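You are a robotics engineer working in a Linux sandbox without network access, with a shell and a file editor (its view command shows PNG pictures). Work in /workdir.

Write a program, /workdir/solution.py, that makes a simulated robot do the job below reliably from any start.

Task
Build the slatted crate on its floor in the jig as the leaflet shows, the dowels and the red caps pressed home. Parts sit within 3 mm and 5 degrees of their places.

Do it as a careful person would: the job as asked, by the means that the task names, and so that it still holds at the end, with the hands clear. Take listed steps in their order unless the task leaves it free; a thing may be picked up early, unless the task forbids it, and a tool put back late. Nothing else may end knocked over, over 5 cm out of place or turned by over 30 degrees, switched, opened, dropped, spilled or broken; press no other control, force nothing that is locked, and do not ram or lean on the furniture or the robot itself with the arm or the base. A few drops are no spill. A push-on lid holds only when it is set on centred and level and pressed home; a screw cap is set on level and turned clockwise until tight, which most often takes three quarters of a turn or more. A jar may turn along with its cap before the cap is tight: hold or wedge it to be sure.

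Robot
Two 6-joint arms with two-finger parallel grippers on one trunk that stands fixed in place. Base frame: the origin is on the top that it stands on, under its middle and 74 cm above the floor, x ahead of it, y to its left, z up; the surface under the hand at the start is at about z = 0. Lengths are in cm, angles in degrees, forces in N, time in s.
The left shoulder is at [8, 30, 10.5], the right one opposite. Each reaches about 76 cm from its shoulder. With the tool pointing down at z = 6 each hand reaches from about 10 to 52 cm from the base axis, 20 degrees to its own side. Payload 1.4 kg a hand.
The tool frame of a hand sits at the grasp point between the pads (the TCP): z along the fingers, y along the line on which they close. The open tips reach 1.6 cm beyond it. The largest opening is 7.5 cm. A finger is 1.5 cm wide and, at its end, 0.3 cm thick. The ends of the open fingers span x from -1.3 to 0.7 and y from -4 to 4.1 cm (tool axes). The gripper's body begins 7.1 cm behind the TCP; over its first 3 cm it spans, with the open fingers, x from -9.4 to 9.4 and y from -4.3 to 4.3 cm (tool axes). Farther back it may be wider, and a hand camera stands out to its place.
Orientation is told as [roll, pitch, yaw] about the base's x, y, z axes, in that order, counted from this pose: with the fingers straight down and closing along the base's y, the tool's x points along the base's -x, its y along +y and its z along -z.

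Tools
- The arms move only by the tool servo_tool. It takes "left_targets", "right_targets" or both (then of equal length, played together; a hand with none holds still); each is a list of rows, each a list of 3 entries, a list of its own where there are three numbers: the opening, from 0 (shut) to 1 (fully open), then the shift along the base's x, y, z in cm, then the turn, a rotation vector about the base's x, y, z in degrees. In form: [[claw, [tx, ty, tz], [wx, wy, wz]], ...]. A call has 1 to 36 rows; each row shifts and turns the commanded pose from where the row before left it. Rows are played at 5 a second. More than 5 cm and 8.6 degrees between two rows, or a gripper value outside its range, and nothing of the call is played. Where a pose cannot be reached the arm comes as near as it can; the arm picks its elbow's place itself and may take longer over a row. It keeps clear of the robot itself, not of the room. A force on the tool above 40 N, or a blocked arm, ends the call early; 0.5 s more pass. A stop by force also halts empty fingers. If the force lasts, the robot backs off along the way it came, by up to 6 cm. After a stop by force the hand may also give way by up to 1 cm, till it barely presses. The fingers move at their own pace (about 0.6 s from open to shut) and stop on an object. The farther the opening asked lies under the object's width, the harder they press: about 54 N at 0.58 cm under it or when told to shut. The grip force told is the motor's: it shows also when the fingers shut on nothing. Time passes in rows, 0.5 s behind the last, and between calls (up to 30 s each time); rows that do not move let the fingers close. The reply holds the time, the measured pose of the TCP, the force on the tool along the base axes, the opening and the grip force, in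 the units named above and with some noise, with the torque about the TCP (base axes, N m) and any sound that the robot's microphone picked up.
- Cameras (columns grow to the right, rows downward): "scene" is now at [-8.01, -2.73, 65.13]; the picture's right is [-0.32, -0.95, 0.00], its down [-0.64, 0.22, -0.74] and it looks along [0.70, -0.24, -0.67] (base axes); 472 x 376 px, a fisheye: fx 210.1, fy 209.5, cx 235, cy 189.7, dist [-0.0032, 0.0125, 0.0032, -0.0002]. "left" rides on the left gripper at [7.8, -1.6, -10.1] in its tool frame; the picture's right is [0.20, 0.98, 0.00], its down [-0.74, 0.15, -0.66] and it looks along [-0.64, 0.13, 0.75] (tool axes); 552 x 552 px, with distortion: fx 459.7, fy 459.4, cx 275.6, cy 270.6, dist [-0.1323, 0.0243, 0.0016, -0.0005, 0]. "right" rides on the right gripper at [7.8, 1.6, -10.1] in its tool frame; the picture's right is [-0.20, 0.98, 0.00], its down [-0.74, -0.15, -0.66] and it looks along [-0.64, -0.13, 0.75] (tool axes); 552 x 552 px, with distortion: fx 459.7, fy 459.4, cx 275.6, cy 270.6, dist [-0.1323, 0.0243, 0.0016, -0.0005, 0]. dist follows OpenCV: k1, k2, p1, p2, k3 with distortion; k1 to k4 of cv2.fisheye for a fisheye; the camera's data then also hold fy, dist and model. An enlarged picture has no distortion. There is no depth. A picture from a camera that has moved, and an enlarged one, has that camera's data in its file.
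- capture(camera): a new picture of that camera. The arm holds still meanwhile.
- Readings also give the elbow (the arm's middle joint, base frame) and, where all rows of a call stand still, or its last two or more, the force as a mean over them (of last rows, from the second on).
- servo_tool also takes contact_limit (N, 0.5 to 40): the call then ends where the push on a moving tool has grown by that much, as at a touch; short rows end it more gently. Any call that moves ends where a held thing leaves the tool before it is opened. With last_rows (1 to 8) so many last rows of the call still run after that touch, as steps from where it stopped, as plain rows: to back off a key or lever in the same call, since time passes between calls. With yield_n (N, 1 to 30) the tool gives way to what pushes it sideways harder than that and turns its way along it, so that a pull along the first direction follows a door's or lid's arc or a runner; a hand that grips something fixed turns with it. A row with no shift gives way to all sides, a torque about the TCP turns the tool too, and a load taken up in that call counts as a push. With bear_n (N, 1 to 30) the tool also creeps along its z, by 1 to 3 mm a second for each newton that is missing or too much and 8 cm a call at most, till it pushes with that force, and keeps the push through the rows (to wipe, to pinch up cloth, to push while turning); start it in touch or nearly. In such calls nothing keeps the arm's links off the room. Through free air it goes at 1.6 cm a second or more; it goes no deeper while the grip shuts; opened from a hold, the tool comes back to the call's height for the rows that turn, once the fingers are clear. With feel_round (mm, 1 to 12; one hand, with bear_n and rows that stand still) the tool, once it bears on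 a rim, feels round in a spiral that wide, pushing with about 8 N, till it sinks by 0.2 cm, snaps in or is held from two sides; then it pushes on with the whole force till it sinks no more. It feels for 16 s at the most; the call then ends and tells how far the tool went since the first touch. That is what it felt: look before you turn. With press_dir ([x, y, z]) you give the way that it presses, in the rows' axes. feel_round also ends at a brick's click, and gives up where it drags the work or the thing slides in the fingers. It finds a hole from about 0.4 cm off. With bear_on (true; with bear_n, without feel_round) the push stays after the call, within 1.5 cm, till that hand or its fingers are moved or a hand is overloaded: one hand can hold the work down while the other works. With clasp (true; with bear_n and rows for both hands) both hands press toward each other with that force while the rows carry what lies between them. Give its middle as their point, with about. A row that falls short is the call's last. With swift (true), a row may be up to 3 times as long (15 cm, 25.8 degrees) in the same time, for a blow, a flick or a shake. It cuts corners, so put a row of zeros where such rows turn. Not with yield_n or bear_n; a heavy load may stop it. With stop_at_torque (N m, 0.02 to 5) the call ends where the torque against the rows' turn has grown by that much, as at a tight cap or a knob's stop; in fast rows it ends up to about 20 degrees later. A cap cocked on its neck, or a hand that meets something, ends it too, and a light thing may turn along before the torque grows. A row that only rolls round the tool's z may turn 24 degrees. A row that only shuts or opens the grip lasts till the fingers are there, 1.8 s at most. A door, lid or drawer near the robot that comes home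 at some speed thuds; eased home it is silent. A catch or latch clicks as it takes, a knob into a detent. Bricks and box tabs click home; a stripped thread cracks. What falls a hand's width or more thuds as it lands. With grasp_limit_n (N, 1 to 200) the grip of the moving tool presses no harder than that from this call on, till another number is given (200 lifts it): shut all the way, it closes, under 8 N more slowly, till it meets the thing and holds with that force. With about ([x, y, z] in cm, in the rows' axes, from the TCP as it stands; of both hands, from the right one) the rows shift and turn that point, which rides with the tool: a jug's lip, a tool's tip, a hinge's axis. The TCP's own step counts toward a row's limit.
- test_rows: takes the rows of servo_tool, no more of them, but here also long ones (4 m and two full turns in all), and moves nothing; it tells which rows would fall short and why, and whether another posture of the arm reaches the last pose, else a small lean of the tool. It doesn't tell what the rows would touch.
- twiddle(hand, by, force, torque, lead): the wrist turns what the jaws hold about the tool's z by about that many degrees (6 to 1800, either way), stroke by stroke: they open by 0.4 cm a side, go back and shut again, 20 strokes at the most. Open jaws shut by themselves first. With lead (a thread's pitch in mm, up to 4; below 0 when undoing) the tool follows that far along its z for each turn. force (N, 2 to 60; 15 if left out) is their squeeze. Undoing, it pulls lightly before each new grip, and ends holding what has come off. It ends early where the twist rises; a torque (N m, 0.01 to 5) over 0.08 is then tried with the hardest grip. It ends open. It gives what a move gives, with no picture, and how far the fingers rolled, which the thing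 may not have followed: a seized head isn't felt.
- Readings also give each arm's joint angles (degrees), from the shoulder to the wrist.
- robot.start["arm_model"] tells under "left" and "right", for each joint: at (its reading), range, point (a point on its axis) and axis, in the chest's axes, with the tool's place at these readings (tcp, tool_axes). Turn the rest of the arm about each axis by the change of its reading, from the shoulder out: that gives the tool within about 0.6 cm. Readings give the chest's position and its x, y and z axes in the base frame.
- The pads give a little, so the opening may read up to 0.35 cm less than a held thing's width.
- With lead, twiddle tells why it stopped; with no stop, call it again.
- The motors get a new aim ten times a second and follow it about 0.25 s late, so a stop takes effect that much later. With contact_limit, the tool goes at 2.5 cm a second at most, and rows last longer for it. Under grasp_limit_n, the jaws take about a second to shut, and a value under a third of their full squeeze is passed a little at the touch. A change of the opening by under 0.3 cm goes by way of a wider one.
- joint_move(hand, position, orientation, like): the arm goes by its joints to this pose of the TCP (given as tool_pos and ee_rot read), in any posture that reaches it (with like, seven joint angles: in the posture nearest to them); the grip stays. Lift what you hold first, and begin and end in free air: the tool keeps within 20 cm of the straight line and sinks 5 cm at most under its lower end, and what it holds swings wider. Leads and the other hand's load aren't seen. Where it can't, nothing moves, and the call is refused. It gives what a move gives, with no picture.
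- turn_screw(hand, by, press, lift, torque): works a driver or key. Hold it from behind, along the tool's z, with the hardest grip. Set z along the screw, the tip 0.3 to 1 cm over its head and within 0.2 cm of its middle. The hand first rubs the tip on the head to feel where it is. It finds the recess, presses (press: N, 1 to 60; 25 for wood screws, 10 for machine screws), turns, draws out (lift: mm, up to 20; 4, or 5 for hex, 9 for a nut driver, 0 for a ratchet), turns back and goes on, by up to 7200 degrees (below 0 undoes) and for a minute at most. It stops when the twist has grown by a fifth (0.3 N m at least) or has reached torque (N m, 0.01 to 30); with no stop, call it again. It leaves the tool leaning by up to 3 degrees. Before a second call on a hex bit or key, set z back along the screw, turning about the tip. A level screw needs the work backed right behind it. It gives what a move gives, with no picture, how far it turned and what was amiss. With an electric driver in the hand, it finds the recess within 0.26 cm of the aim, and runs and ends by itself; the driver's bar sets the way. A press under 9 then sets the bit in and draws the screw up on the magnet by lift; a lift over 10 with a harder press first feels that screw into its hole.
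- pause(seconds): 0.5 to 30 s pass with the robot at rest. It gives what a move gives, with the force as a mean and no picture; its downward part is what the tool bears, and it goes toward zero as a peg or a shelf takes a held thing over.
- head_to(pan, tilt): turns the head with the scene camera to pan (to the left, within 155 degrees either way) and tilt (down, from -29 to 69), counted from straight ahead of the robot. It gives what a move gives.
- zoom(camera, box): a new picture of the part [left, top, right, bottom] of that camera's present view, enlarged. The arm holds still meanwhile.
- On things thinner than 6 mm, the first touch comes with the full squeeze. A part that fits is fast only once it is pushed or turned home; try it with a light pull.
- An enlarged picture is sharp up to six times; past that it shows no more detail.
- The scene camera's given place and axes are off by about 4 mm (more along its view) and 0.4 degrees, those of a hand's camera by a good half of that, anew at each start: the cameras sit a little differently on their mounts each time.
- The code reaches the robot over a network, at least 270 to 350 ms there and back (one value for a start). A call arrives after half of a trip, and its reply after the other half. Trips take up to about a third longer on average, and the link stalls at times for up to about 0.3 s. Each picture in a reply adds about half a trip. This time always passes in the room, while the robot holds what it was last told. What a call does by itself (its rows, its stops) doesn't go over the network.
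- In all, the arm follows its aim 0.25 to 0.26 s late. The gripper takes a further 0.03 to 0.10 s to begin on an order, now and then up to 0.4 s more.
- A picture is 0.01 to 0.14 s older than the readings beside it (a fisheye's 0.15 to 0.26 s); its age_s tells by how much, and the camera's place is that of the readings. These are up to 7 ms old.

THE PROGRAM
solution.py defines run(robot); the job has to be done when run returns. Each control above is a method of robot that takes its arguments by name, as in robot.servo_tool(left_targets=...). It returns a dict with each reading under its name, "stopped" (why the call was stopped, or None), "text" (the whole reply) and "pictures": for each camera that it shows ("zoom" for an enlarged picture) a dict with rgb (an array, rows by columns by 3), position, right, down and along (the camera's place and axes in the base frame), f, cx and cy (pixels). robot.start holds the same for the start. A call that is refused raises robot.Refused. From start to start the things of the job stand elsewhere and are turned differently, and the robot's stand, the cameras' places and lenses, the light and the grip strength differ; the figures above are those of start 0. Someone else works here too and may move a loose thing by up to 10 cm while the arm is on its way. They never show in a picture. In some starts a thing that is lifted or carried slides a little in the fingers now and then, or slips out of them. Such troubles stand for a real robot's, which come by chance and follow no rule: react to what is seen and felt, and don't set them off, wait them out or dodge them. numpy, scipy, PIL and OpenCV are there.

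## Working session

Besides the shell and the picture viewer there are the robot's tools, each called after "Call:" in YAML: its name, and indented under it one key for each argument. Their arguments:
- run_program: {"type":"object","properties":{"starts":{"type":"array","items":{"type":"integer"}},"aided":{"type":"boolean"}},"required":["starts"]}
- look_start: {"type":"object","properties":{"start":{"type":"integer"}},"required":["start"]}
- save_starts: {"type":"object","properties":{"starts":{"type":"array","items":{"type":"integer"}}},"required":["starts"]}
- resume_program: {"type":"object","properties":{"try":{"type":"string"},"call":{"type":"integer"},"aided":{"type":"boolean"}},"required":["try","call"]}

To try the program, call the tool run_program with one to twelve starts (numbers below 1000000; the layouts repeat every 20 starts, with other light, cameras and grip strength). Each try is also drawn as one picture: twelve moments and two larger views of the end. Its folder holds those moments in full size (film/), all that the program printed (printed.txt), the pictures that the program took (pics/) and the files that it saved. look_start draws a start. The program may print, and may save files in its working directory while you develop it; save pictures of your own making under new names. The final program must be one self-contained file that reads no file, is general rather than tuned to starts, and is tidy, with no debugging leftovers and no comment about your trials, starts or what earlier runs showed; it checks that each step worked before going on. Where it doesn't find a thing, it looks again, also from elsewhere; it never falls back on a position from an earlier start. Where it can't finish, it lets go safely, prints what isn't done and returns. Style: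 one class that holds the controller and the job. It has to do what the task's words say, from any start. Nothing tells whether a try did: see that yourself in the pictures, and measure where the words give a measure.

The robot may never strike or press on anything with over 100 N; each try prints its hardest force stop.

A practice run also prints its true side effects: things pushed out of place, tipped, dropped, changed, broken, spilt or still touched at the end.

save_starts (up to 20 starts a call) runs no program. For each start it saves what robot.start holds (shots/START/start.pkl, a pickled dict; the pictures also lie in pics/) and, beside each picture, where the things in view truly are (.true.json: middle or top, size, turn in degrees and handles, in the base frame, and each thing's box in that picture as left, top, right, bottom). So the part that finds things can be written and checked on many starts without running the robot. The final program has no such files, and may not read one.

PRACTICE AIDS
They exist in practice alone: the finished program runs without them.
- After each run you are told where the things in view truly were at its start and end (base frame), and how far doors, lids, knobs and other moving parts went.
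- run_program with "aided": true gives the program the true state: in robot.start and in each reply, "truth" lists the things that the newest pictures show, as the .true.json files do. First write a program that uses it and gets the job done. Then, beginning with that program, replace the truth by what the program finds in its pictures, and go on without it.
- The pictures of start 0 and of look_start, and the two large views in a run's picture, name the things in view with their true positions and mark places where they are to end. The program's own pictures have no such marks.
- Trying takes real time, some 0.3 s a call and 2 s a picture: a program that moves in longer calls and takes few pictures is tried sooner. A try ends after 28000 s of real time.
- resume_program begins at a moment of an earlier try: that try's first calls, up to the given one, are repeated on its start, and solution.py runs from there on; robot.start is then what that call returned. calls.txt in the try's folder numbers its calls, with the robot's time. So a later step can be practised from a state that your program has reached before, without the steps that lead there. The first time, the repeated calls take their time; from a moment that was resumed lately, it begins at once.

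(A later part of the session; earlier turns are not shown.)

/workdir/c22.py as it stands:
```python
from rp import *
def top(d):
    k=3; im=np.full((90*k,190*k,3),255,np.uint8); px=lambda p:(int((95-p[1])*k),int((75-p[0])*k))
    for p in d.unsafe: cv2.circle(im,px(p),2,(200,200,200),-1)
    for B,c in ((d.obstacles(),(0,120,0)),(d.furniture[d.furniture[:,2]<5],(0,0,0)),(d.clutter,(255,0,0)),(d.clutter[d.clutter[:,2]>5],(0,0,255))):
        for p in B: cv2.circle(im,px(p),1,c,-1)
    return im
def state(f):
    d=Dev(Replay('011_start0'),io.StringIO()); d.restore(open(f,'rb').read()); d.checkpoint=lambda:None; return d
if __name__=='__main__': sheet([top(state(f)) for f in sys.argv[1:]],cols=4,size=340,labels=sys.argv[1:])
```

```bash
cd /workdir && cat src/k_model.py src/l_move.py
```

```text
# ---------------------------------------------------------------- the controller and the job

FOOT_TILT = -1.0 * DEG
OFFSET_SPREAD = np.array([0.45, 0.4, 0.5, 2.6, 1.5, 2.7]) * DEG
SAG = np.array([0, 0.012, 0.0, 0.033, 0.06, 0.07]) * DEG          # per cm of the hand's lever
SAG_SPREAD = np.array([0, 0.006, 0.008, 0.02, 0.025, 0.08]) * DEG
BACKLASH = np.array([-0.14, -0.02, 0, 0, -0.09, -0.04]) * DEG
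WOBBLE_SPREAD = np.array([0.09, 0.04, 0.05, 0.09, 0.09, 0.09]) * DEG
LEAST_STEP = np.array([0.04, 0.05, 0.06, 0.08, 0.1, 0.13]) * DEG
JOINT_REACH = np.array([40, 40, 35, 25, 20, 14])                  # about how far each joint swings things
PARKED = np.array([-110, 32, 30, 80, 90, 0]) * DEG
TURNED_IN = np.array([39, 34, 33, 79, 90, 0]) * DEG
CALIBRATION_POSES = [(40, 30, 22, 0, 18), (60, 24, 20, 55, 8), (20, 22, 20, 70, 10),
                     (-5, 20, 20, -75, 5), (10, 33, 21, -45, 22), (-45, 17, 20, 10, -3)]
DETOURS = np.array([[0, -5, 0, 0, 0, 0], [0, -12, 0, 0, 0, 0], [0, -25, 0, 0, 0, 0], [0, -10, 8, 0, 0, 0],
                    [0, -25, 15, 0, 0, 0], [0, -6, -10, 5, 0, 0], [0, -15, -25, 10, 0, 0]]) * DEG
UNCHARTED = balls_at(np.r_[lattice((12, -90, 10), (60, 90, 10), 4), lattice((54, -90, 14), (54, 90, 30), 4)], 3.0)
APPROACHES = [(0, 6.5, 0), (0, 5, 0), (1.5, 5.5, 6), (3, 5, 0), (2, 5, 12), (5, 3, 0), (0, 3.5, 0), (4, 4, 8)]
HOVER, BITE, LOWEST_HOLD = 0.3, 0.45, 6.2


class CrateBuilder:
    def __init__(self, robot):
        self.robot = robot
        self.reading = robot.start
        self.state, self.covariance = np.zeros(0), np.zeros((0, 0))
        self.frames = []
        self.arms = {hand: self.new_arm(hand) for hand in SIDE}
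        self.head = self.new_frame(None, np.eye(4), 0, 0)
        self.head.wide_view = make_view(robot.start["pictures"]["scene"])
        self.head.camera = self.new_frame(self.head, np.eye(4), (0.3, 0.3, 0.5), 0.45 * DEG)
        self.things = []
        self.floor = None
        self.fixtures = [block((-99, -199, -9), (99, 199, -0.6))]
        self.furniture = stand_balls()
        self.clutter = UNCHARTED
        self.unsafe = None
        self.album, self.chart = [], new_chart()
        self.watcher = None
        self.cache = {}
        self.dowels, self.caps = {}, {}
        self.chance = np.random.default_rng(0)

    # ------------------------------------------------------------ the model of the scene

    def new_state(self, spread, mean=0.0):
        at = slice(len(self.state), len(self.state) + len(spread))
        self.state = np.r_[self.state, mean + np.zeros(len(spread))]
        self.covariance = np.pad(self.covariance, (0, len(spread)))
        self.covariance[at, at] = np.diag(np.square(spread))
        return at

    def new_frame(self, parent, T, shift, angle):
        frame = Record(at=self.new_state(np.zeros(6)), parent=parent, T=T.copy(), hand=None, table=None)
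        self.loosen(frame, shift, angle)
        self.frames.append(frame)
        return frame

    def new_arm(self, hand):
        """An arm as it truly stands; under `told` it is as its motors take it to be."""
        start, told = self.told_pose(hand), Record(hand=hand, parent=Record(T=pose(p=FOOT[hand])))
        foot = self.new_frame(None, hinge(1, FOOT_TILT, FOOT[hand]), (2, 1, 0.5), (0.25 * DEG, 0.45 * DEG, 0))
        arm = Record(hand=hand, told=told, parent=foot, q=joints_for(told, start), sense=np.zeros(6), command=start,
                     opening=FULL_GAP, gap=FULL_GAP, lag=np.array([-FRICTION_LAG, FRICTION_LAG]), load=None)
        arm.at = self.new_state(np.r_[OFFSET_SPREAD, SAG_SPREAD, np.full(6, 0.04 * DEG), WOBBLE_SPREAD],
                                np.r_[np.zeros(6), SAG, BACKLASH, np.zeros(6)])
        arm.camera = self.new_frame(arm, CAMERA_MOUNT[hand], (0.15, 0.15, 0.3), 0.22 * DEG)
        self.pin(arm, None, start, 0.15, 10.0)
        return arm

    def new_thing(self, kind, T, shift, angle):
        thing = self.new_frame(None, T, shift, angle)
        thing.shape, thing.fitted, thing.missed = SHAPES[kind], False, False
        self.things.append(thing)
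        return thing

    def forget(self, thing):
        self.things = [other for other in self.things if other is not thing]
        self.frames = [frame for frame in self.frames if frame is not thing]
        if thing.at.stop == len(self.state):
            rest = slice(thing.at.start)
            self.state, self.covariance = self.state[rest], self.covariance[rest, rest]

    def loosen(self, frame, shift, angle, anew=False, axes=np.eye(3)):
        """Admits that a frame may have moved this much; anew, it forgets what was known of it."""
        if anew:
            self.covariance[frame.at], self.covariance[:, frame.at] = 0, 0
        root = twist_map(pose(axes)) * np.r_[shift * np.ones(3), angle * np.ones(3)]
        self.covariance[frame.at, frame.at] += root @ root.T

    def attach(self, thing, parent, T, shift, angle):
        """From now on the thing rides with this parent, from the pose T in the base frame."""
        thing.parent, thing.T = parent, inverse(self.where(parent)) @ T
        self.loosen(thing, shift, angle, anew=True, axes=T[:3, :3].T)

    def error_map(self, arm, q, sense):
        """How an arm's part of the state adds to its joint readings."""
        links = link_poses(arm, q)
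        weight = levers(arm, links, carry(links[6], (-3, 0, -10)))
        return np.c_[np.eye(6), np.diag(weight), np.diag(sense), np.eye(6)]

    def true_joints(self, arm):
        return arm.q + self.error_map(arm, arm.q, arm.sense) @ self.state[arm.at]

    def where(self, frame):
        """The pose of a thing, a camera or an arm's tool in the base frame."""
        if frame is None:
            return np.eye(4)
        if frame.hand:
            return tool_pose(frame, self.true_joints(frame))
        return self.where(frame.parent) @ frame.T

    def sensitivity(self, frame):
        """How that pose moves with each number of the state."""
        W = np.zeros((6, len(self.state)))
        while frame is not None:
            if frame.hand:
                twists = joint_twists(frame, link_poses(frame, self.true_joints(frame)))
                W[:, frame.at] = twists @ self.error_map(frame, frame.q, frame.sense)
            else:
                W[:, frame.at] = twist_map(self.where(frame))
            frame = frame.parent
        return W

    def relation(self, frame, origin):
        """A frame's pose as seen from another, its sensitivity to the state, and its covariance."""
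        T = self.where(frame)
        H = twist_map(inverse(T)) @ (self.sensitivity(frame) - self.sensitivity(origin))
        return inverse(self.where(origin)) @ T, H, H @ self.covariance @ H.T

    def correct(self, fit, H):
        basis, triangle = np.linalg.qr(fit.rows)
        spread = triangle @ H @ self.covariance
        gain = np.linalg.solve(spread @ (triangle @ H).T + np.eye(6), spread).T
        self.state += gain @ (basis.T @ fit.target)
        self.covariance -= gain @ spread
        self.covariance = (self.covariance + self.covariance.T) / 2
        for frame in self.frames:
            frame.T = frame.T @ small(self.state[frame.at])
            self.state[frame.at] = 0

    def pin(self, frame, origin, T, shift, angle):
        """Corrects the model by a frame's pose T as seen from another, known within this shift and angle."""
        Y, H, _ = self.relation(frame, origin)
        rows = np.diag(1 / np.repeat([shift, angle], 3))
        self.correct(Record(rows=rows, target=rows @ as_step(inverse(Y) @ T)), H)

    def note_joints(self, arm, q):
        """Takes new joint readings; the farther the arm went, the less its last wobble tells."""
        sense = np.clip(arm.sense + (q - arm.q) / (0.1 * DEG), -1, 1)
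        keep = math.exp(-size(q - arm.q) / (25 * DEG))
        wobble = slice(arm.at.stop - 6, arm.at.stop)
        self.state[wobble] *= keep
        self.covariance[wobble] *= keep
        self.covariance[:, wobble] *= keep
        self.covariance[wobble, wobble] += np.diag(
            (1 - keep ** 2) * WOBBLE_SPREAD ** 2 + (0.02 * DEG * (sense - arm.sense)) ** 2)
        arm.q, arm.sense = q, sense

    def told_pose(self, hand):
        R = Rotation.from_euler("xyz", self.reading[hand + "_ee_rot"], degrees=True).as_matrix()
        return pose(R, self.reading[hand + "_tool_pos"]) @ POINT_DOWN

    def robot_screen(self, camera):
        """The arms as a solid, grown enough to cover all that they may hide from this camera."""
        pieces = []
        for hand, arm in self.arms.items():
            links = link_poses(arm, self.true_joints(arm))
            hand_solid = placed(gripper(hand, round(arm.gap, 1)).solid, links[6])
            if camera is arm.camera:
                pieces += [grown(hand_solid[:-2], 0.12), grown(arm_solid(links), 0.8)]
            else:
                pieces += [grown(hand_solid, 0.25), grown(arm_solid(links), 0.8)]
        return np.concatenate(pieces)

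    def attend(self, view):
        """Turns to a picture, and frees what was worked out from the last one."""
        if view.camera is self.head.camera:
            self.head.T = view.told
        if view.cache is not self.cache:
            self.cache.clear()
            self.cache = view.cache

    def solids(self, margin, without=None):
        things = [placed(thing.shape.solid, self.where(thing)) for thing in self.things if thing is not without]
        return grown(np.concatenate(things + self.fixtures), margin)

    def sight(self, view, thing, need=0.25):
        """Corrects the model by what a picture shows of a thing.

        True if it was seen, False if it is missing, None if the picture can't tell.
        """
        self.attend(view)
        Y, H, covariance = self.relation(thing, view.camera)
        if not in_frame(view, pixels(view, carry(Y, thing.shape.balls[::5, :3]))).any():
            return None
        screen = placed(np.r_[view.screen, self.solids(0.11, thing)], inverse(self.where(view.camera)))

        def marks_at(Y):
            eye = inverse(Y)[:3, 3]
            marks = shown_marks(view, Y, outline(thing.shape, eye, view.focal[0]), screen)
            return marks[~hidden(thing.shape.solid, eye, marks[:, :3], -0.03)] if thing.shape.edges else marks

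        fit = fit_outline(view, Y, covariance, marks_at)
        if fit is None:
            return None
        seen = fit.support > need + 2 / len(fit.marks) and fit.surprise < 30
        seen = seen and (thing.fitted or ends_agree(thing.shape, fit))
        if seen:
            self.correct(fit, H)
            self.update_view(view)
        view.fits.append((thing, Y, fit, seen))  #DEV
        return bool(seen) if seen or len(fit.marks) > 28 else None

    def update_view(self, view):
        T = self.where(view.camera)
        if view.camera.parent.hand:
            view.screen = placed(view.screen, T @ inverse(view.T))
        view.T = T

    def register(self, view):
        """Places a camera roughly, by all things in its picture at once. False if they don't fit."""
        self.attend(view)
        Y, H, covariance = self.relation(self.floor, view.camera)

        def marks_at(Y):
            lines = []
            for thing in self.things:
                T = inverse(self.floor.T) @ self.where(thing)
                lines += [np.c_[carry(T, line[:, :3]), line[:, 3:] @ T[:3, :3].T]
                          for line in outline(thing.shape, inverse(Y @ T)[:3, 3], view.focal[0])]
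            return shown_marks(view, Y, lines, placed(view.screen, inverse(view.T)))

        fit = fit_outline(view, Y, covariance, marks_at)
        if fit is None or fit.support < 0.5 or len(fit.marks) < 80:
            return False
        self.correct(Record(rows=fit.rows / 12, target=fit.target / 12), H)
        self.update_view(view)
        return True

    def sight_fingers(self, view, arm):
        """Places a hand's camera by the tips of its open fingers."""
        Y, H, covariance = self.relation(arm, arm.camera)
        fit = fit_outline(view, Y, covariance, lambda Y: shown_marks(view, Y, finger_outline(), view.screen[:0]))
        if fit.support > 0.4:
            self.correct(fit, H)
            view.T = self.where(view.camera)
            view.screen = self.robot_screen(view.camera)

    # ------------------------------------------------------------ moving the arms

    def ask(self, control, **arguments):
        try:
            reply = getattr(self.robot, control)(**arguments)
        except self.robot.Refused as refusal:
            raise RuntimeError(f"{control} was refused: {refusal}") from None
        if "left_tool_pos" in reply:
            self.reading = reply
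        return reply

    def read_arm(self, arm):
        q = joints_for(arm.told, self.told_pose(arm.hand))
        self.note_joints(arm, np.delete(self.reading[arm.hand + "_joint angles"], 2) * DEG if q is None else q)
        arm.gap = self.reading[arm.hand + "_finger_gap"]

    def play(self, arm, commands):
        """Sends commanded poses as rows and returns the replies' text. A call that is cut short is a setback."""
        text = ""
        for first in range(0, len(commands), 36):
            rows = []
            for T in commands[first:first + 36]:
                spin = turn_vector(T[:3, :3] @ arm.command[:3, :3].T) / DEG
                rows.append([arm.opening / FULL_GAP, (T - arm.command)[:3, 3].tolist(), spin.tolist()])
                arm.command = T
            reply = self.ask("servo_tool", **{arm.hand + "_targets": rows})
            self.read_arm(arm)
            text += reply["text"]
            if reply["stopped"] or "approached as far" in text:
                arm.command = self.told_pose(arm.hand)
                raise RuntimeError(f"the {arm.hand} arm stopped ({reply['stopped'] or 'out of reach'})")
        return text

    def set_fingers(self, arm, opening):
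        arm.opening = min(opening, FULL_GAP)
        self.play(arm, [arm.command] * 2)

    def follow(self, arm, path, learn=True):
        """Goes through true joint angles, one set a row; each moving joint is led by its friction's lag."""
        last, sense = self.true_joints(arm), arm.sense
        command, commands, moved = joints_for(arm.told, arm.command), [], np.zeros(6, bool)
        for q in path:
            going = np.abs(q - last) > LEAST_STEP
            sense, last, moved = np.where(going, np.sign(q - last), sense), np.where(going, q, last), moved | going
            aim = q - self.error_map(arm, q, sense) @ self.state[arm.at]
            way = (sense > 0).astype(int), np.arange(6)
            command = np.where(moved, aim + arm.lag[way], command)
            commands.append(tool_pose(arm.told, command))
        text = self.play(arm, commands)
        self.moves.append((arm.hand, len(path), learn, moved, sense, aim, command, arm.q))  #DEV
        if len(path) > 4:
            arm.sense = sense
        if learn:
            arm.lag[way] += 0.6 * moved * np.clip(aim - arm.q, -FRICTION_LAG, FRICTION_LAG)
        return text

    def glide(self, arm, T, pace=1.0, learn=True):
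        """Moves the tool straight to a pose, by about this many cm a row, easing in at the end."""
        poses = straight(self.where(arm), T, pace, 3 * pace * DEG)
        if len(poses) > 1 and pace > 0.5:
            poses[-1:] = straight(poses[-2], T, pace / 2.5)
        path = [joints_for(arm, U) for U in poses]
        if any(q is None or joint_room(q) < 0 for q in path):
            raise RuntimeError(f"the {arm.hand} arm can't get there")
        return self.follow(arm, path, learn)

    def settle(self, arm, T, points=((0, 0, 0),), tolerance=0.04):
        """Nudges the joints until these points of the tool frame are where the pose T has them."""
        for _ in range(4):
            miss = carry(T, points) - carry(self.where(arm), points)
            if size(miss * [1, 1, 0.5]).max() < tolerance:
                break
            self.glide(arm, T, 0.5)

    def travel(self, arm, goal, opening=None):
        """Goes to joint angles by a path that is clear of everything, if need be after parking the other arm."""
        opening = arm.opening if opening is None else opening
        gap = arm.gap if arm.load else max(arm.gap, opening)
        self.make_way(arm, [goal])
        stations = self.route(arm, goal, gap)
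        if stations is None and goal is not PARKED:
            self.park(self.arms[OTHER[arm.hand]])
            stations = self.route(arm, goal, gap, 60)
        if stations is None:
            raise RuntimeError(f"no clear path for the {arm.hand} arm")
        path = np.concatenate([np.linspace(a, b, 30, endpoint=False) for a, b in zip(stations, stations[1:])] + [[goal]])
        poses = np.array([tool_pose(arm, q) for q in path])
        steps = np.array([as_step(inverse(A) @ B) for A, B in zip(poses, poses[1:])])
        rows = np.maximum(size(steps[:, :3]) / 3.8, size(steps[:, 3:]) / (6.5 * DEG)) * (1.25 if arm.load else 1)
        passed = np.r_[0, np.cumsum(rows)]
        from_bend = np.abs(passed[1:, None] - rows[:, None] / 2 - passed[::30]).min(1)
        clock = np.r_[0, np.cumsum(rows / np.clip(np.sqrt(from_bend / 2), 0.12, 1))]
        ticks = np.linspace(0, clock[-1], int(clock[-1]) + 2)[1:]
        arm.opening = opening
        self.follow(arm, np.array([np.interp(ticks, clock, angles) for angles in path.T]).T, learn=False)

    def park(self, arm):
        if not self.is_parked(arm):
            self.travel(arm, PARKED)

    def is_parked(self, arm):
        return size(self.true_joints(arm) - PARKED) < 8 * DEG

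    def make_way(self, arm, postures):
        """Parks the other arm if it would be close to this one in any of these postures."""
        other = self.arms[OTHER[arm.hand]]
        balls = arm_balls(other, link_poses(other, self.true_joints(other)))
        for q in postures:
            links = link_poses(arm, q)
            solid = [arm_solid(links), placed(gripper(arm.hand, FULL_GAP).solid, links[6])]
            solid += [placed(arm.load.shape.solid, links[6] @ arm.load.T)] if arm.load else []
            if clearance(np.concatenate(solid), balls) < 3:
                self.park(other)
                break

    # ------------------------------------------------------------ room to move

    def obstacles(self, *without):
        """Balls on everything that stands on the table, but for these things and what the hands hold."""
        standing = [thing for thing in self.things
                    if not any(thing is other for other in (*without, *(arm.load for arm in self.arms.values())))]
        parts = [carry_balls(self.where(thing), thing.shape.balls) for thing in standing]
        return np.concatenate(parts + [self.furniture, self.clutter])

    def room(self, arm, q, gap, balls, load=None):
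        """The least clearance of an arm and its load; parts far from the fingertips count as bigger."""
        links = link_poses(arm, q)
        tool, body = links[6], gripper(arm.hand, round(gap, 1))
        own = np.r_[balls_at(carry(links[1], np.outer(np.arange(0, 26, 3.5), EZ)), 3.3),
                    balls_at(carry(links[2], np.outer((0.1, 0.3, 0.5), FOREARM_END)), 4.0)]
        offset = balls[:, :3] - carry(tool, (0, 0, -7))
        distance = np.sqrt(np.einsum("ij,ij->i", offset, offset)) - balls[:, 3]
        solid = placed(np.r_[body.solid[:6], grown(body.solid[6:], 0.3)], tool)
        gaps = [carry(tool, body.tips)[:, 2].min() + 0.2, carry(tool, body.bulges)[:, 2].min() - 0.4,
                clearance(solid, np.r_[own, balls[distance < 15]]),
                clearance(arm_solid(links)[2:], balls[(balls[:, 2] > 7.5) & (distance < 45)]) - 0.6]
        if load is not None:
            gaps += [carry(tool @ load.T, load.shape.hull)[:, 2].min() + 0.5,
                     clearance(placed(load.shape.solid, tool @ load.T), np.r_[own, balls[distance < 26]])]
        return min(gaps)

    def posture(self, arm, T, gaps, balls, margin=0.3, load=None):
        """The joint angles for a tool pose, if it is in reach and clear with the fingers at each of these gaps."""
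        q = joints_for(arm, T)
        if q is None or joint_room(q) < 2.5 * DEG or any(self.room(arm, q, g, balls, load) < margin for g in gaps):
            return None
        return q

    def route(self, arm, goal, gap, guesses=15):
        """Joint angles to pass through on the shortest clear way; near its ends less room will do."""
        other = self.arms[OTHER[arm.hand]]
        balls = arm_balls(other, link_poses(other, self.true_joints(other))) + [0, 0, 0, 1]
        balls, start = np.r_[self.obstacles(), balls], self.true_joints(arm)
        ends = [(q, self.room(arm, q, gap, balls, arm.load) - 0.2) for q in (start, goal)]

        def spare_room(q):
            wanted = min([2.0] + [room + 0.07 * size((q - end) * JOINT_REACH) for end, room in ends])
            return self.room(arm, q, gap, balls, arm.load) - wanted

        def clear(a, b):
            length, gone = size((b - a) * JOINT_REACH), 0.0
            while gone < length:
                spare = spare_room(a + (b - a) * gone / length)
                if spare < 0:
                    return False
                gone += 0.7 + 0.7 * min(spare, 3)
            return True

        mix = self.chance.uniform(-0.2, 1.2, (guesses, 1)).clip(0, 1)
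        guessed = start + mix * (goal - start) + self.chance.normal((0, -12, -10, 5, 0, 0), 14, (guesses, 6)) * DEG
        between = np.r_[start + DETOURS, goal + DETOURS, guessed].clip(JOINT_MIN + 3 * DEG, JOINT_MAX - 3 * DEG)
        nodes = np.array([start, goal] + [q for q in between if spare_room(q) > 0])
        lengths, checked = size((nodes[:, None] - nodes) * JOINT_REACH) + 8, set()
        while True:
            distance, onward = dijkstra(lengths, indices=1, return_predecessors=True)
            if np.isinf(distance[0]):
                return None
            way = [0]
            while way[-1] != 1:
                way.append(onward[way[-1]])
            for a, b in zip(way, way[1:]):
                if (a, b) not in checked and not clear(nodes[a], nodes[b]):
                    lengths[a, b] = lengths[b, a] = 0
                    break
                checked.add((a, b))
            else:
                return nodes[way]
```

```bash
cd /workdir && cat src/m_look.py src/z_dev.py src/e_grips.py; cat dry.py
```

```text
    # ------------------------------------------------------------ looking

    def adopt(self, picture, camera):
        view = make_view(picture)
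        view.camera = camera
        if camera is self.head.camera:
            self.head.T = view.told
        else:
            arm = camera.parent
            self.note_joints(arm, joints_for(arm.told, view.told @ inverse(CAMERA_MOUNT[arm.hand])))
        view.T, view.screen = self.where(camera), self.robot_screen(camera)
        view.fits = []  #DEV
        return view

    def hand_view(self, arm):
        return self.adopt(self.ask("capture", camera=arm.hand)["pictures"][arm.hand], arm.camera)

    def turn_head(self, pan, tilt):
        self.ask("head_to", pan=float(np.clip(pan / DEG, -100, 100)), tilt=float(np.clip(tilt / DEG, 30, 66)))
        self.head.wide_view = make_view(self.ask("capture", camera="scene")["pictures"]["scene"])

    def zoom(self, direction, half):
        """An enlarged picture of the scene camera: this many pixels each way round a direction."""
        wide = self.head.wide_view
        centre = pixels(wide, direction @ wide.told[:3, :3])
        centre = np.clip(centre, half, np.array(wide.rgb.shape[1::-1]) - half)
        reply = self.ask("zoom", camera="scene", box=[int(edge) for edge in np.r_[centre - half, centre + half]])
        return self.adopt(reply["pictures"]["zoom"], self.head.camera)

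    def scene_view(self, point, radius):
        """An enlarged picture of what lies within a radius of a point."""
        line = point - self.head.wide_view.told[:3, 3]
        if unit(line) @ self.head.wide_view.told[:3, 2] < math.cos(25 * DEG):
            self.turn_head(heading(line), math.asin(-unit(line)[2]))
            line = point - self.head.wide_view.told[:3, 3]
        return self.zoom(line, int(np.clip(self.head.wide_view.focal[0] * radius / size(line), 40, 90)))

    def study(self, view, *done):
        """Corrects the model by all other things in a picture, and notes loose ones that aren't in their place."""
        for thing in self.things:
            if not any(thing is other for other in done):
                seen = self.sight(view, thing, 0.35)
                if seen is not None and thing.parent is None:
                    thing.missed = not seen
        view.T = self.where(view.camera)
        return view

    def viewpoint(self, arm, points, distances, elevations, crosswise=None):
        """Joint angles from which a hand's camera has a good view of some points, best across a given heading."""
        hand, other, target = arm.hand, self.arms[OTHER[arm.hand]], points.mean(0)
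        links = link_poses(other, self.true_joints(other))
        balls = np.r_[self.obstacles(), arm_balls(other, links) + [0, 0, 0, 3]]
        if other.load:
            balls = np.r_[balls, carry_balls(self.where(other.load), other.load.shape.balls) + [0, 0, 0, 3]]
        screen = np.concatenate([arm_solid(links), placed(gripper(other.hand, round(other.gap, 1)).solid, links[6])])
        now, options = self.true_joints(arm), []
        mounts = [hinge(2, spin) @ hinge(0, -11 * DEG) @ inverse(CAMERA_MOUNT[hand]) for spin in np.arange(12) * 30 * DEG]
        for azimuth, elevation in itertools.product(np.arange(24) * 15 * DEG, np.array(elevations) * DEG):
            frame = hinge(2, azimuth, target) @ hinge(1, math.pi / 2 + elevation)
            for distance, mount in itertools.product(distances, mounts):
                options.append(joints_for(arm, shifted(frame, -distance * frame[:3, 2]) @ mount))
        options = [now] + [q for q in options if q is not None and joint_room(q) > 4 * DEG and q[1] > -40 * DEG
                           and abs(q[4] - math.pi / 2) < 55 * DEG and q[1:4].sum() > 115 * DEG]

        def first_cost(q):
            line = target - carry(tool_pose(arm, q), CAMERA_MOUNT[hand][:3, 3])
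            along = 0 if crosswise is None else abs(math.cos(heading(line) - crosswise))
            return size(line) / 25 + along + min(size((q - now) * JOINT_REACH) / 4, 0.4) + size(q - now) / 10

        best, least = None, np.inf
        for cost, q in sorted(((first_cost(q), q) for q in options), key=lambda entry: entry[0]):
            if cost >= least:
                break
            tool = tool_pose(arm, q)
            camera = tool @ CAMERA_MOUNT[hand]
            rays = carry(inverse(camera), points)
            own = np.r_[placed(gripper(hand, FULL_GAP).solid[:-2], tool), arm_solid(link_poses(arm, q))[:2]]
            shown = (np.abs(rays[:, :2]).max(1) < 0.58 * rays[:, 2]) & ~hidden(np.r_[screen, own], camera[:3, 3], points, 0.3)
            cost += 3 * (1 - shown.mean())
            if shown.mean() > 0.4 and cost < least and self.room(arm, q, FULL_GAP, balls) > 2:
                best, least = q, cost
        return best

    def post(self, arm, points, distances=(22, 30, 40), elevations=(35, 50, 65), crosswise=None):
        """Takes an empty hand to where its camera sees the points. False if there is no such place."""
        q = self.viewpoint(arm, points, distances, elevations, crosswise)
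        if q is None or self.route(arm, q, FULL_GAP) is None:
            return False
        if size(q - self.true_joints(arm)) > 1e-6 or arm.opening < FULL_GAP:
            self.travel(arm, q, FULL_GAP)
        return True

    # ------------------------------------------------------------ finding the parts

    def loose(self, kind):
        return [thing for thing in self.things if thing.shape.name == kind and not thing.fitted]

    def wanting(self):
        """The kinds of which fewer are known than the crate takes."""
        known = [thing.shape.name for thing in self.things]
        needed = 2 * LAYERS + 4 * ["dowel", "cap"]
        return {kind for kind in needed if known.count(kind) < needed.count(kind)}

    def sweep(self, side):
        """Enlarged pictures of the table to the left (1), ahead (0) or to the right (-1)."""
        self.turn_head(55 * side * DEG, 52 * DEG)
        tiles = [(45 * side, 40), (75 * side, 40), (40 * side, 64), (80 * side, 62)]
        tiles = tiles if side else [(-15, 40), (15, 40), (0, 64)]
        return [self.zoom((hinge(2, pan * DEG) @ hinge(1, tilt * DEG))[:3, 0], 55) for pan, tilt in tiles]

    def survey(self):
        """Finds the floor, the rack and the loose parts, and calibrates cameras and arms on them."""
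        for hand, arm in self.arms.items():
            self.sight_fingers(self.hand_view(arm), arm)
            T = self.where(arm)
            self.glide(arm, aimed(T[:3, 3] + 11 * EZ, heading(T[:3, 3] - FOOT[hand]), 30 * DEG), 1.5, learn=False)
            self.park(arm)
        views = [view for side in (0, 1, -1) for view in self.sweep(side)]
        self.head.camera.table = table_tint(views)
        self.find_floor(views)
        for view in views:
            self.take_stock(view)
        for hand, arm in self.arms.items():
            self.travel(arm, TURNED_IN)
            for view in self.sweep(SIDE[hand]):
                self.take_stock(view)
            self.calibrate(arm)
            self.park(arm)
        self.find_rack()
        self.search(self.floor.T[:3, 3], 60)
        self.chart_surroundings()

    def find_floor(self, views):
        """Enters the crate's floor, and places the scene camera by seeing it with the head turned either way."""
        for y in (0, 25, -25, 50, -50):
            chart = new_chart()
            for view in views:
                add_to_chart(chart, view)
            T = chart_floor(chart)
            if T is not None:
                self.floor = self.new_thing("floor", T, (1.5, 1.5, 0.02), (0.002, 0.002, 2 * DEG))
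                if self.sight(self.scene_view(T[:3, 3], 20), self.floor, 0.5):
                    break
                self.forget(self.floor)
            views = [self.scene_view(np.array([35, y, FLOOR_TOP]), 30)]
        else:
            raise RuntimeError("the crate's floor is nowhere to be seen")
        self.floor.fitted = True
        centre = self.floor.T[:3, 3]
        for aside in (-45 * DEG, 45 * DEG):
            self.turn_head(heading(centre + 13 * EX) + aside, 55 * DEG)
            self.study(self.zoom(centre - self.head.wide_view.told[:3, 3], 55))

    def calibrate(self, arm):
        """Looks at the table from postures that differ in every joint, then at the floor if that showed too little."""
        views = []

        def look():
            views.append(self.hand_view(arm))
            self.sight_fingers(views[-1], arm)
            arm.camera.table = table_tint(views)
            if self.register(views[-1]) or sum(view.camera is arm.camera for view in self.album) > 1:
                self.take_stock(views[-1])

        for swing, out, height, yaw, pitch in CALIBRATION_POSES:
            swing, yaw = -SIDE[arm.hand] * DEG * np.array([swing, swing + yaw])
            T = aimed(carry(hinge(2, swing, FOOT[arm.hand]), (out, 0, height)), yaw, pitch * DEG)
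            self.travel(arm, joints_for(arm, T).clip(JOINT_MIN + 7 * DEG, JOINT_MAX - 7 * DEG))
            look()
        for crosswise in np.array([90, 0, 45, 135]) * DEG:
            if sum(view.camera is arm.camera for view in self.album) > 2:
                return
            if self.post(arm, self.on_floor(SOCKETS), crosswise=crosswise):
                look()
        raise RuntimeError(f"the {arm.hand} hand's camera doesn't show the parts")

    def take_stock(self, view):
        """Studies a picture, keeps it, and enters the wanted parts that it shows."""
        self.album.append(self.study(view))
        if self.wanting() - {"dowel"}:
            add_to_chart(self.chart, view, [self.solids(0.0)])
            camera = view.T
            for kind, T in chart_bars(self.chart) + chart_caps(self.chart):
                self.try_part(view, kind, T, camera)

    def try_part(self, view, kind, T, camera):
        """Enters a wanted part that seems to lie at T to a camera at that pose, if its outline fits there."""
        if kind in self.wanting() and clearance(self.solids(0.0), carry_balls(T, SHAPES[kind].balls)) > -0.9:
            thing = self.new_thing(kind, T, 0, 0)
            self.loosen(thing, (3, 3, 0.01), (0.001, 0.001, 10 * DEG), axes=T[:3, :3].T)
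            self.pin(thing, view.camera, inverse(camera) @ T, 0.4, 2.5 * DEG)
            if not self.sight(view, thing, 0.5):
                self.forget(thing)

    def find_rack(self):
        """Enters the dowels, once a hand sees all four from the side where the pictures suggest a row of rods."""
        chart = new_chart()
        for view in self.album:
            add_rods(chart, view)
        for attempt in range(6):
            T = chart_rack(chart)
            if T is None:
                break
            feet = carry(T, np.outer(RACK_HOLES, EX) + RACK_FOOT * EZ)
            arm = self.nearest_arms(T[:3, 3])[attempt % 3 // 2]
            self.park(self.arms[OTHER[arm.hand]])
            if not self.post(arm, np.r_[feet + 4 * EZ, feet + 13 * EZ], (28, 36), (25, 35, 45),
                             heading(T[:3, 0]) + attempt * (-1) ** attempt * 15 * DEG):
                continue
            view = self.hand_view(arm)
            self.take_stock(view)
            add_rods(chart, view)
            T = chart_rack(chart)
            dowels = [self.new_thing("dowel", pose(p=carry(T, (x, 0, RACK_FOOT))), (0.4, 0.4, 0.02), (0.03, 0.03, 0))
                      for x in RACK_HOLES]
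            if sum(bool(self.sight(view, dowel, 0.45)) for dowel in dowels) > 2:
                self.study(self.scene_view(T[:3, 3] + 7 * EZ, 16))
                T[:2, 3] = np.mean([carry(dowel.T, 2 * EZ) for dowel in dowels], 0)[:2]
                self.add_fixture(T, [RACK_BOX])
                return
            for dowel in reversed(dowels):
                self.forget(dowel)
        raise RuntimeError("the dowels are nowhere to be seen")

    def add_fixture(self, T, boxes):
        self.fixtures += [placed(block(*box), T) for box in boxes]
        self.furniture = np.concatenate([self.furniture] + [carry_balls(T, box_balls(*box)) for box in boxes])

    def nearest_arms(self, point):
        return sorted(self.arms.values(), key=lambda arm: size(point - FOOT[arm.hand]))

    def search(self, centre, spread):
        """Looks with the hands for what is still wanted: at stray holes and where no picture has shown the table."""
        chart, charted, looked = new_chart(), 0, []
        spots = lattice((-4, -80, 1), (64, 80, 1), 4)
        for _ in range(12):
            if not self.wanting():
                return
            for view in self.album[charted:]:
                add_to_chart(chart, view, [self.solids(0.2)])
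            charted = len(self.album)
            around = spots[:, None] + lattice((-4, -4, 0), (4, 4, 0), 2)
            tints = read_chart(chart.tint, around)
            known = KDTree(self.obstacles()[:-len(self.clutter), :2]).query(around[..., :2])[0] < 2.5
            worth = 6 * np.clip(read_chart(cv2.dilate(chart.holes, disc(3)), spots) - 0.72, 0, 1)
            worth += (np.isnan(tints[..., 0]) & ~known).mean(1) - size(spots - centre) / spread
            worth -= sum(3 * (size(spots - spot) < 10) for spot in (*looked, *FOOT.values(), self.floor.T[:3, 3]))
            looked.append(spots[worth.argmax()])
            for arm in self.nearest_arms(looked[-1]):
                self.park(self.arms[OTHER[arm.hand]])
                if self.post(arm, looked[-1] + lattice((-12, -12, 0), (12, 12, 0), 4), (30, 37, 45), (45, 60, 75)):
                    self.take_stock(self.hand_view(arm))
                    break
        if self.wanting():
            raise RuntimeError("parts are missing: " + ", ".join(sorted(self.wanting())))

    def chart_surroundings(self):
        """Notes what else stands on the table, and where there is bare table to put a part down."""
        self.add_fixture(self.floor.T, JIG_BOXES)
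        chart = new_chart()
        for view in sorted(self.album, key=lambda view: view.camera is self.head.camera):
            add_to_chart(chart, view, [self.solids(0.3)])
        balls = chart_clutter(chart)
        parts = np.concatenate([carry(thing.T, thing.shape.balls[:, :3]) for thing in self.things])
        near = KDTree(np.r_[parts[:, :2], self.furniture[:, :2]])
        self.clutter = np.r_[balls[(near.query(balls[:, :2])[0] > 2.3) & (balls[:, 0] > -6)], chart_leaflets(chart)]
        spots = lattice((-4, -90, 0), (66, 90, 0), 1.0)
        bare = has_colour(read_chart(chart.barest, spots), "table") | (near.query(spots[:, :2])[0] < 3.5)
        self.unsafe = spots[~ndimage.binary_closing(bare.reshape(71, -1), iterations=2).ravel()]



import pickle, time, traceback, os, sys
KIND={'long drilled slat':'long','short drilled slat':'short','green slat':'green','crate handle':'handle','corner dowel':'dowel','dowel cap':'cap'}
RESUME=None
STOP_AFTER=99
class Dev(CrateBuilder):
    def __init__(self,robot,out='log.txt'):
        self.n=0; self.log=[]; self.moves=[]; self.views=[]; self.out=open(out,'w') if isinstance(out,str) else out; self.t0=time.time(); self.truth=None; self.npic=0
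        self.log.append((0,'start',{},self.strip(robot.start),None)); super().__init__(robot)
    def strip(self,r):
        r=dict(r); r['pictures']={c:{k:v for k,v in p.items() if k!='rgb'} for c,p in r.get('pictures',{}).items()}; return r
    def say(self,*a):
        with np.printoptions(precision=1,suppress=True,linewidth=220): print(self.n,*a,file=self.out); self.out.flush()
    def ask(self,control,**kw):
        r=super().ask(control,**kw); self.n+=1; self.log.append((self.n,control,kw,self.strip(r),None)); self.npic+=len(r.get('pictures',{}))
        if r.get('pictures'): self.truth=r.get('truth')
        extra=[l for l in r['text'].split('\n') if l and not l.startswith(('left_','right_','time_s','chest','head pan','left joints allow','right joints allow','taken')) and 'times; it has' not in l]
        if extra: self.say('   !',extra)
        return r
    def adopt(self,picture,camera):
        v=super().adopt(picture,camera); v.n=self.n; v.truth=self.truth; v.name=camera.parent.hand or 'scene'; self.views.append((self.n,self.npic-1,v.name,v.fits)); return v
    def errors(self,truth):
        o=[]; E={}
        for t in self.things:
            c=carry(self.where(t),(t.shape.hull.min(0)+t.shape.hull.max(0))/2); C=[c-x['centre'] for x in truth or [] if KIND.get(x['name'])==t.shape.name]
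            if C and size(min(C,key=size))<2.5: E[id(t)]=(t,min(C,key=size))
        return E
    def study(self,view,*done):
        super().study(view,*done); E=self.errors(view.truth); ix={id(t):i for i,t in enumerate(self.things)}
        self.say('    v',view.n,view.name[0],' '.join(f"{t.shape.name[0]}{ix.get(id(t),'?')}:{f.support*100:.0f}"+(f"/{f.surprise:.0f}" if f.surprise>8 else '')+('' if s else f'X{len(f.marks)}') for t,Y,f,s in view.fits),'|',' '.join(f"{t.shape.name[0]}{ix[id(t)]}{np.round(e*10).astype(int).tolist()}".replace(' ','') for t,e in E.values() if t.parent is not None and (t.parent.hand or not t.shape.reach)))
        return view
    def snapshot(self):
        d={k:v for k,v in self.__dict__.items() if k not in('robot','out','log','moves','views','t0','n','npic','todo','truth')}
        d['reading']=self.strip(self.reading); d['cache']={}; d['chart']=None; d['album']=[]; d['todo']=[(a,b.__name__,c) for a,b,c in self.todo]
        w=self.head.wide_view; self.head.wide_view=Record(**{**w.__dict__,'rgb':np.zeros(w.rgb.shape[:2]+(0,)),'cache':{}})
        S=[t.shape for t in self.things]
        for t in self.things: t.shape=t.shape.name
        s=pickle.dumps(d); self.head.wide_view=w
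        for t,x in zip(self.things,S): t.shape=x
        return s
    def restore(self,s):
        d=pickle.loads(s); d['todo']=[(a,getattr(self,b),c) for a,b,c in d['todo']]; self.__dict__.update(d)
        for t in self.things: t.shape=SHAPES[t.shape]
    def save(self):
        pickle.dump(self.log,open('log.pkl','wb')); pickle.dump(self.moves,open('moves.pkl','wb'))
        pickle.dump([(n,k,c,[(t.shape.name,Y@small(f.step),f.marks[:,:3].astype(np.float32),f.hits.astype(np.float16),s,Y) for t,Y,f,s in F]) for n,k,c,F in self.views],open('views.pkl','wb'))
    def checkpoint(self):
        open(f'state{self.n}.pkl','wb').write(self.snapshot())
def _wrap(name,fmt=None,cp=False):
    f=getattr(CrateBuilder,name)
    def g(self,*a,**k):
        if cp:
            self.checkpoint()
            if 20-len(self.todo)>=STOP_AFTER: raise KeyboardInterrupt
        if fmt: self.say(name,*fmt(self,*a))
        t=time.time(); r=f(self,*a,**k)
        if not fmt and time.time()-t>4: self.say('   slow',name,round(time.time()-t))
        return r
    g.__name__=name; setattr(Dev,name,g)
for _n in ('fit_dowel','fit_bar','fit_cap'): _wrap(_n,lambda s,*a:(a,'=== t',s.reading['time_s'],'real',round(time.time()-s.t0)),True)
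_wrap('pick',lambda s,p,*a:(p.arm.hand,p.thing.shape.name,s.where(p.thing)[:3,3],'cost',round(p.cost,1),'gap',p.gap,'at',(inverse(s.where(p.thing))@p.grasp)[:3,3],'pitch/roll',np.degrees(np.arcsin(-p.grasp[2,:2])),'q',np.round(joints_for(p.arm,p.grasp)/DEG)))
for _n in ('set_down','stand_dowel','thread'): _wrap(_n,lambda s,a,*r:(a.hand,))
for _n in ('route','plan_fetch','viewpoint'): _wrap(_n)
def run(robot):
    d=Dev(robot); msg='done'
    try:
        if RESUME:
            import base64,zlib; d.restore(zlib.decompress(base64.b64decode(RESUME))); d.work()
        else: d.build()
    except BaseException as e: d.say(traceback.format_exc()); msg='FAIL '+repr(e)
    finally: d.save()
    print(msg,'calls',d.n,'pics',d.npic,'real',round(time.time()-d.t0),'cpu',round(time.process_time()),'left',len(getattr(d,'todo',[])))

# ---------------------------------------------------------------- ways to hold the parts
# A hold is the pose of the tool in the frame of the part.

TIP_CLEARANCE = 0.3
PRESS_PITCH = 10.4 * DEG                                          # a push straight down then runs through the wrist


def skimming(T, gap, level):
    """The tool pose moved up or down until its lowest fingertip is just clear of a level."""
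    return shifted(T, (level + TIP_CLEARANCE - carry(T, gripper("left", gap).tips)[:, 2].min()) * EZ)


def width_of(shape):
    return 2 * shape.hull[:, 1].max()


def holds(shape):
    """The holds of a part, each with its cost, the best first."""
    found = []
    for pitch in np.array([-25, -15, -5, 3, 10, 15, 20, 25, 30, 35, 40]) * DEG:
        cost = abs(pitch - PRESS_PITCH) / (20 * DEG)
        if shape.name == "dowel":
            found += [(2 * cost + extra, aimed((0, 0, height), 0, pitch)) for extra, height in ((0, 8.2), (0.7, 10.3))]
        elif shape.name == "cap":
            found.append((2 * cost, skimming(aimed((-math.sin(pitch), 0, 0), 0, pitch), 2.4, 0.1)))
        else:
            for along in np.arange(-shape.reach, shape.reach + 1, 2):
                T = skimming(aimed((along - math.sin(pitch), 0, 0), 0, pitch), 2.4, -SLAT_THICK / 2)
                found.append((cost + (along / 3.5) ** 2, T))
    return sorted(found, key=lambda entry: entry[0])


def alike(shape, T):
    """The poses in which a part looks the same as in this one."""
    count = 2 if shape.reach else 24
    return [T @ hinge(2, 2 * math.pi * k / count) for k in range(count)]


def grasps(shape, T, hold, skews):
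    """Tool poses, with their costs, from which the fingers close to about this hold.

    A bar may be taken with the tool rolled or skewed; it then turns between the closing pads.
    """
    found = [(0.0, U @ hold) for U in alike(shape, T)]
    if shape.reach:
        for U, roll, skew in itertools.product(alike(shape, T), (-17, -12, -6, 6, 12, 17), skews):
            lean = hinge(2, skew * DEG, hold[:3, 3] + hold[:3, 2]) @ hinge(0, roll * DEG)
            tool = skimming(lean @ pose(hold[:3, :3], -hold[:3, 2]), 7.0 if skew else 3.6, -SLAT_THICK / 2)
            found.append((abs(roll) / 6 + abs(skew) / 6, U @ tool))
    return found


def strain(q):
    """The cost of a posture near the joints' stops or with a twisted wrist."""
    return max(0.0, 1.2 - joint_room(q) / (6 * DEG)) + abs(q[4] - math.pi / 2) + abs(q[5]) / 2


def bar_pose(shape, here, there, end):
    """The pose of a bar whose hole at this end opens underneath at here, the other toward there."""
    x = unit(here - there) * end
    y = unit(np.cross(EZ, x))
    R = np.array([x, y, np.cross(x, y)]).T
    return pose(R, here - R @ (end * shape.reach, 0, -SLAT_THICK / 2))


def upright(T, p):
    """The pose at p that differs least from T while its z axis points up."""
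    axis = np.cross(T[:3, 2], EZ)
    return pose(turn(unit(axis) * math.atan2(size(axis), T[2, 2])) @ T[:3, :3], p)

# kinematic dry run of the planners from a saved state
from c22 import *
import traceback
def dry(f,verbose=False):
    d=state(f); d.out=sys.stdout if verbose else io.StringIO(); S=Record(t=0,calls=0,pics=0,ev=[]); d.reading=dict(d.reading)
    for a in d.arms.values():
        a.q=PARKED-d.error_map(a,PARKED,a.sense)@d.state[a.at]; a.command=tool_pose(a.told,a.q); a.lag*=0
    def ask(control,**kw):
        r=d.reading; S.calls+=1; h=list(kw)[0][:-8]; a=d.arms[h]; rows=kw[h+'_targets']; S.t+=.2*len(rows)+.9
        assert max(size(np.array(x[1])) for x in rows)<5 and max(size(np.array(x[2])) for x in rows)<8.6,'row too long'
        r[h+'_tool_pos']=a.command[:3,3]; r[h+'_ee_rot']=Rotation.from_matrix((a.command@POINT_DOWN)[:3,:3]).as_euler('xyz',degrees=True)
        r[h+'_finger_gap']=a.opening or width_of(S.thing.shape)-.1; r['stopped']=None; r['text']=''; r['time_s']=round(S.t); return r
    def view(*a): S.pics+=1; S.t+=.6; return Record(n=0)
    pk=d.pick; br=d.bring; sd=d.set_down
    def pick(p,*a,**k): S.thing=p.thing; S.ev.append(f' {p.arm.hand[0].upper()}{p.thing.shape.name[0]}{p.cost:.0f}'); return pk(p,*a,**k)
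    def bring(arm,g,pts):
        r=br(arm,g,pts); S.ev.append(f'w{size(d.where(d.watcher.camera)[:3,3]-pts.mean(0)):.0f}' if d.watcher else '!'); return r
    def set_down(*a): S.ev.append('>'); return sd(*a)
    d.ask=ask; d.hand_view=d.scene_view=view; d.study=lambda v,*a:v; d.sight=lambda *a:True; d.pick=pick; d.bring=bring; d.set_down=set_down
    d.press=lambda arm,*a:(d.lower(arm,.4),True)[1]; t=time.time()
    try:
        while d.todo: n,st,ar=d.todo[0]; st(*ar); d.todo.pop(0)
        msg='ok'
    except RuntimeError as e: msg='FAIL '+str(e)+' @'+' '.join(x.name for x in traceback.extract_tb(e.__traceback__)[2:] if x.name!='g')
    print(f[-9:-4],msg,'t',round(S.t),'calls',S.calls,'pics',S.pics,'cpu',round(time.time()-t),''.join(S.ev),flush=True); return d
if __name__=='__main__':
    for k in sys.argv[1:]:
        if k!='-v': dry(f'v/st_{k}.pkl','-v' in sys.argv)
```

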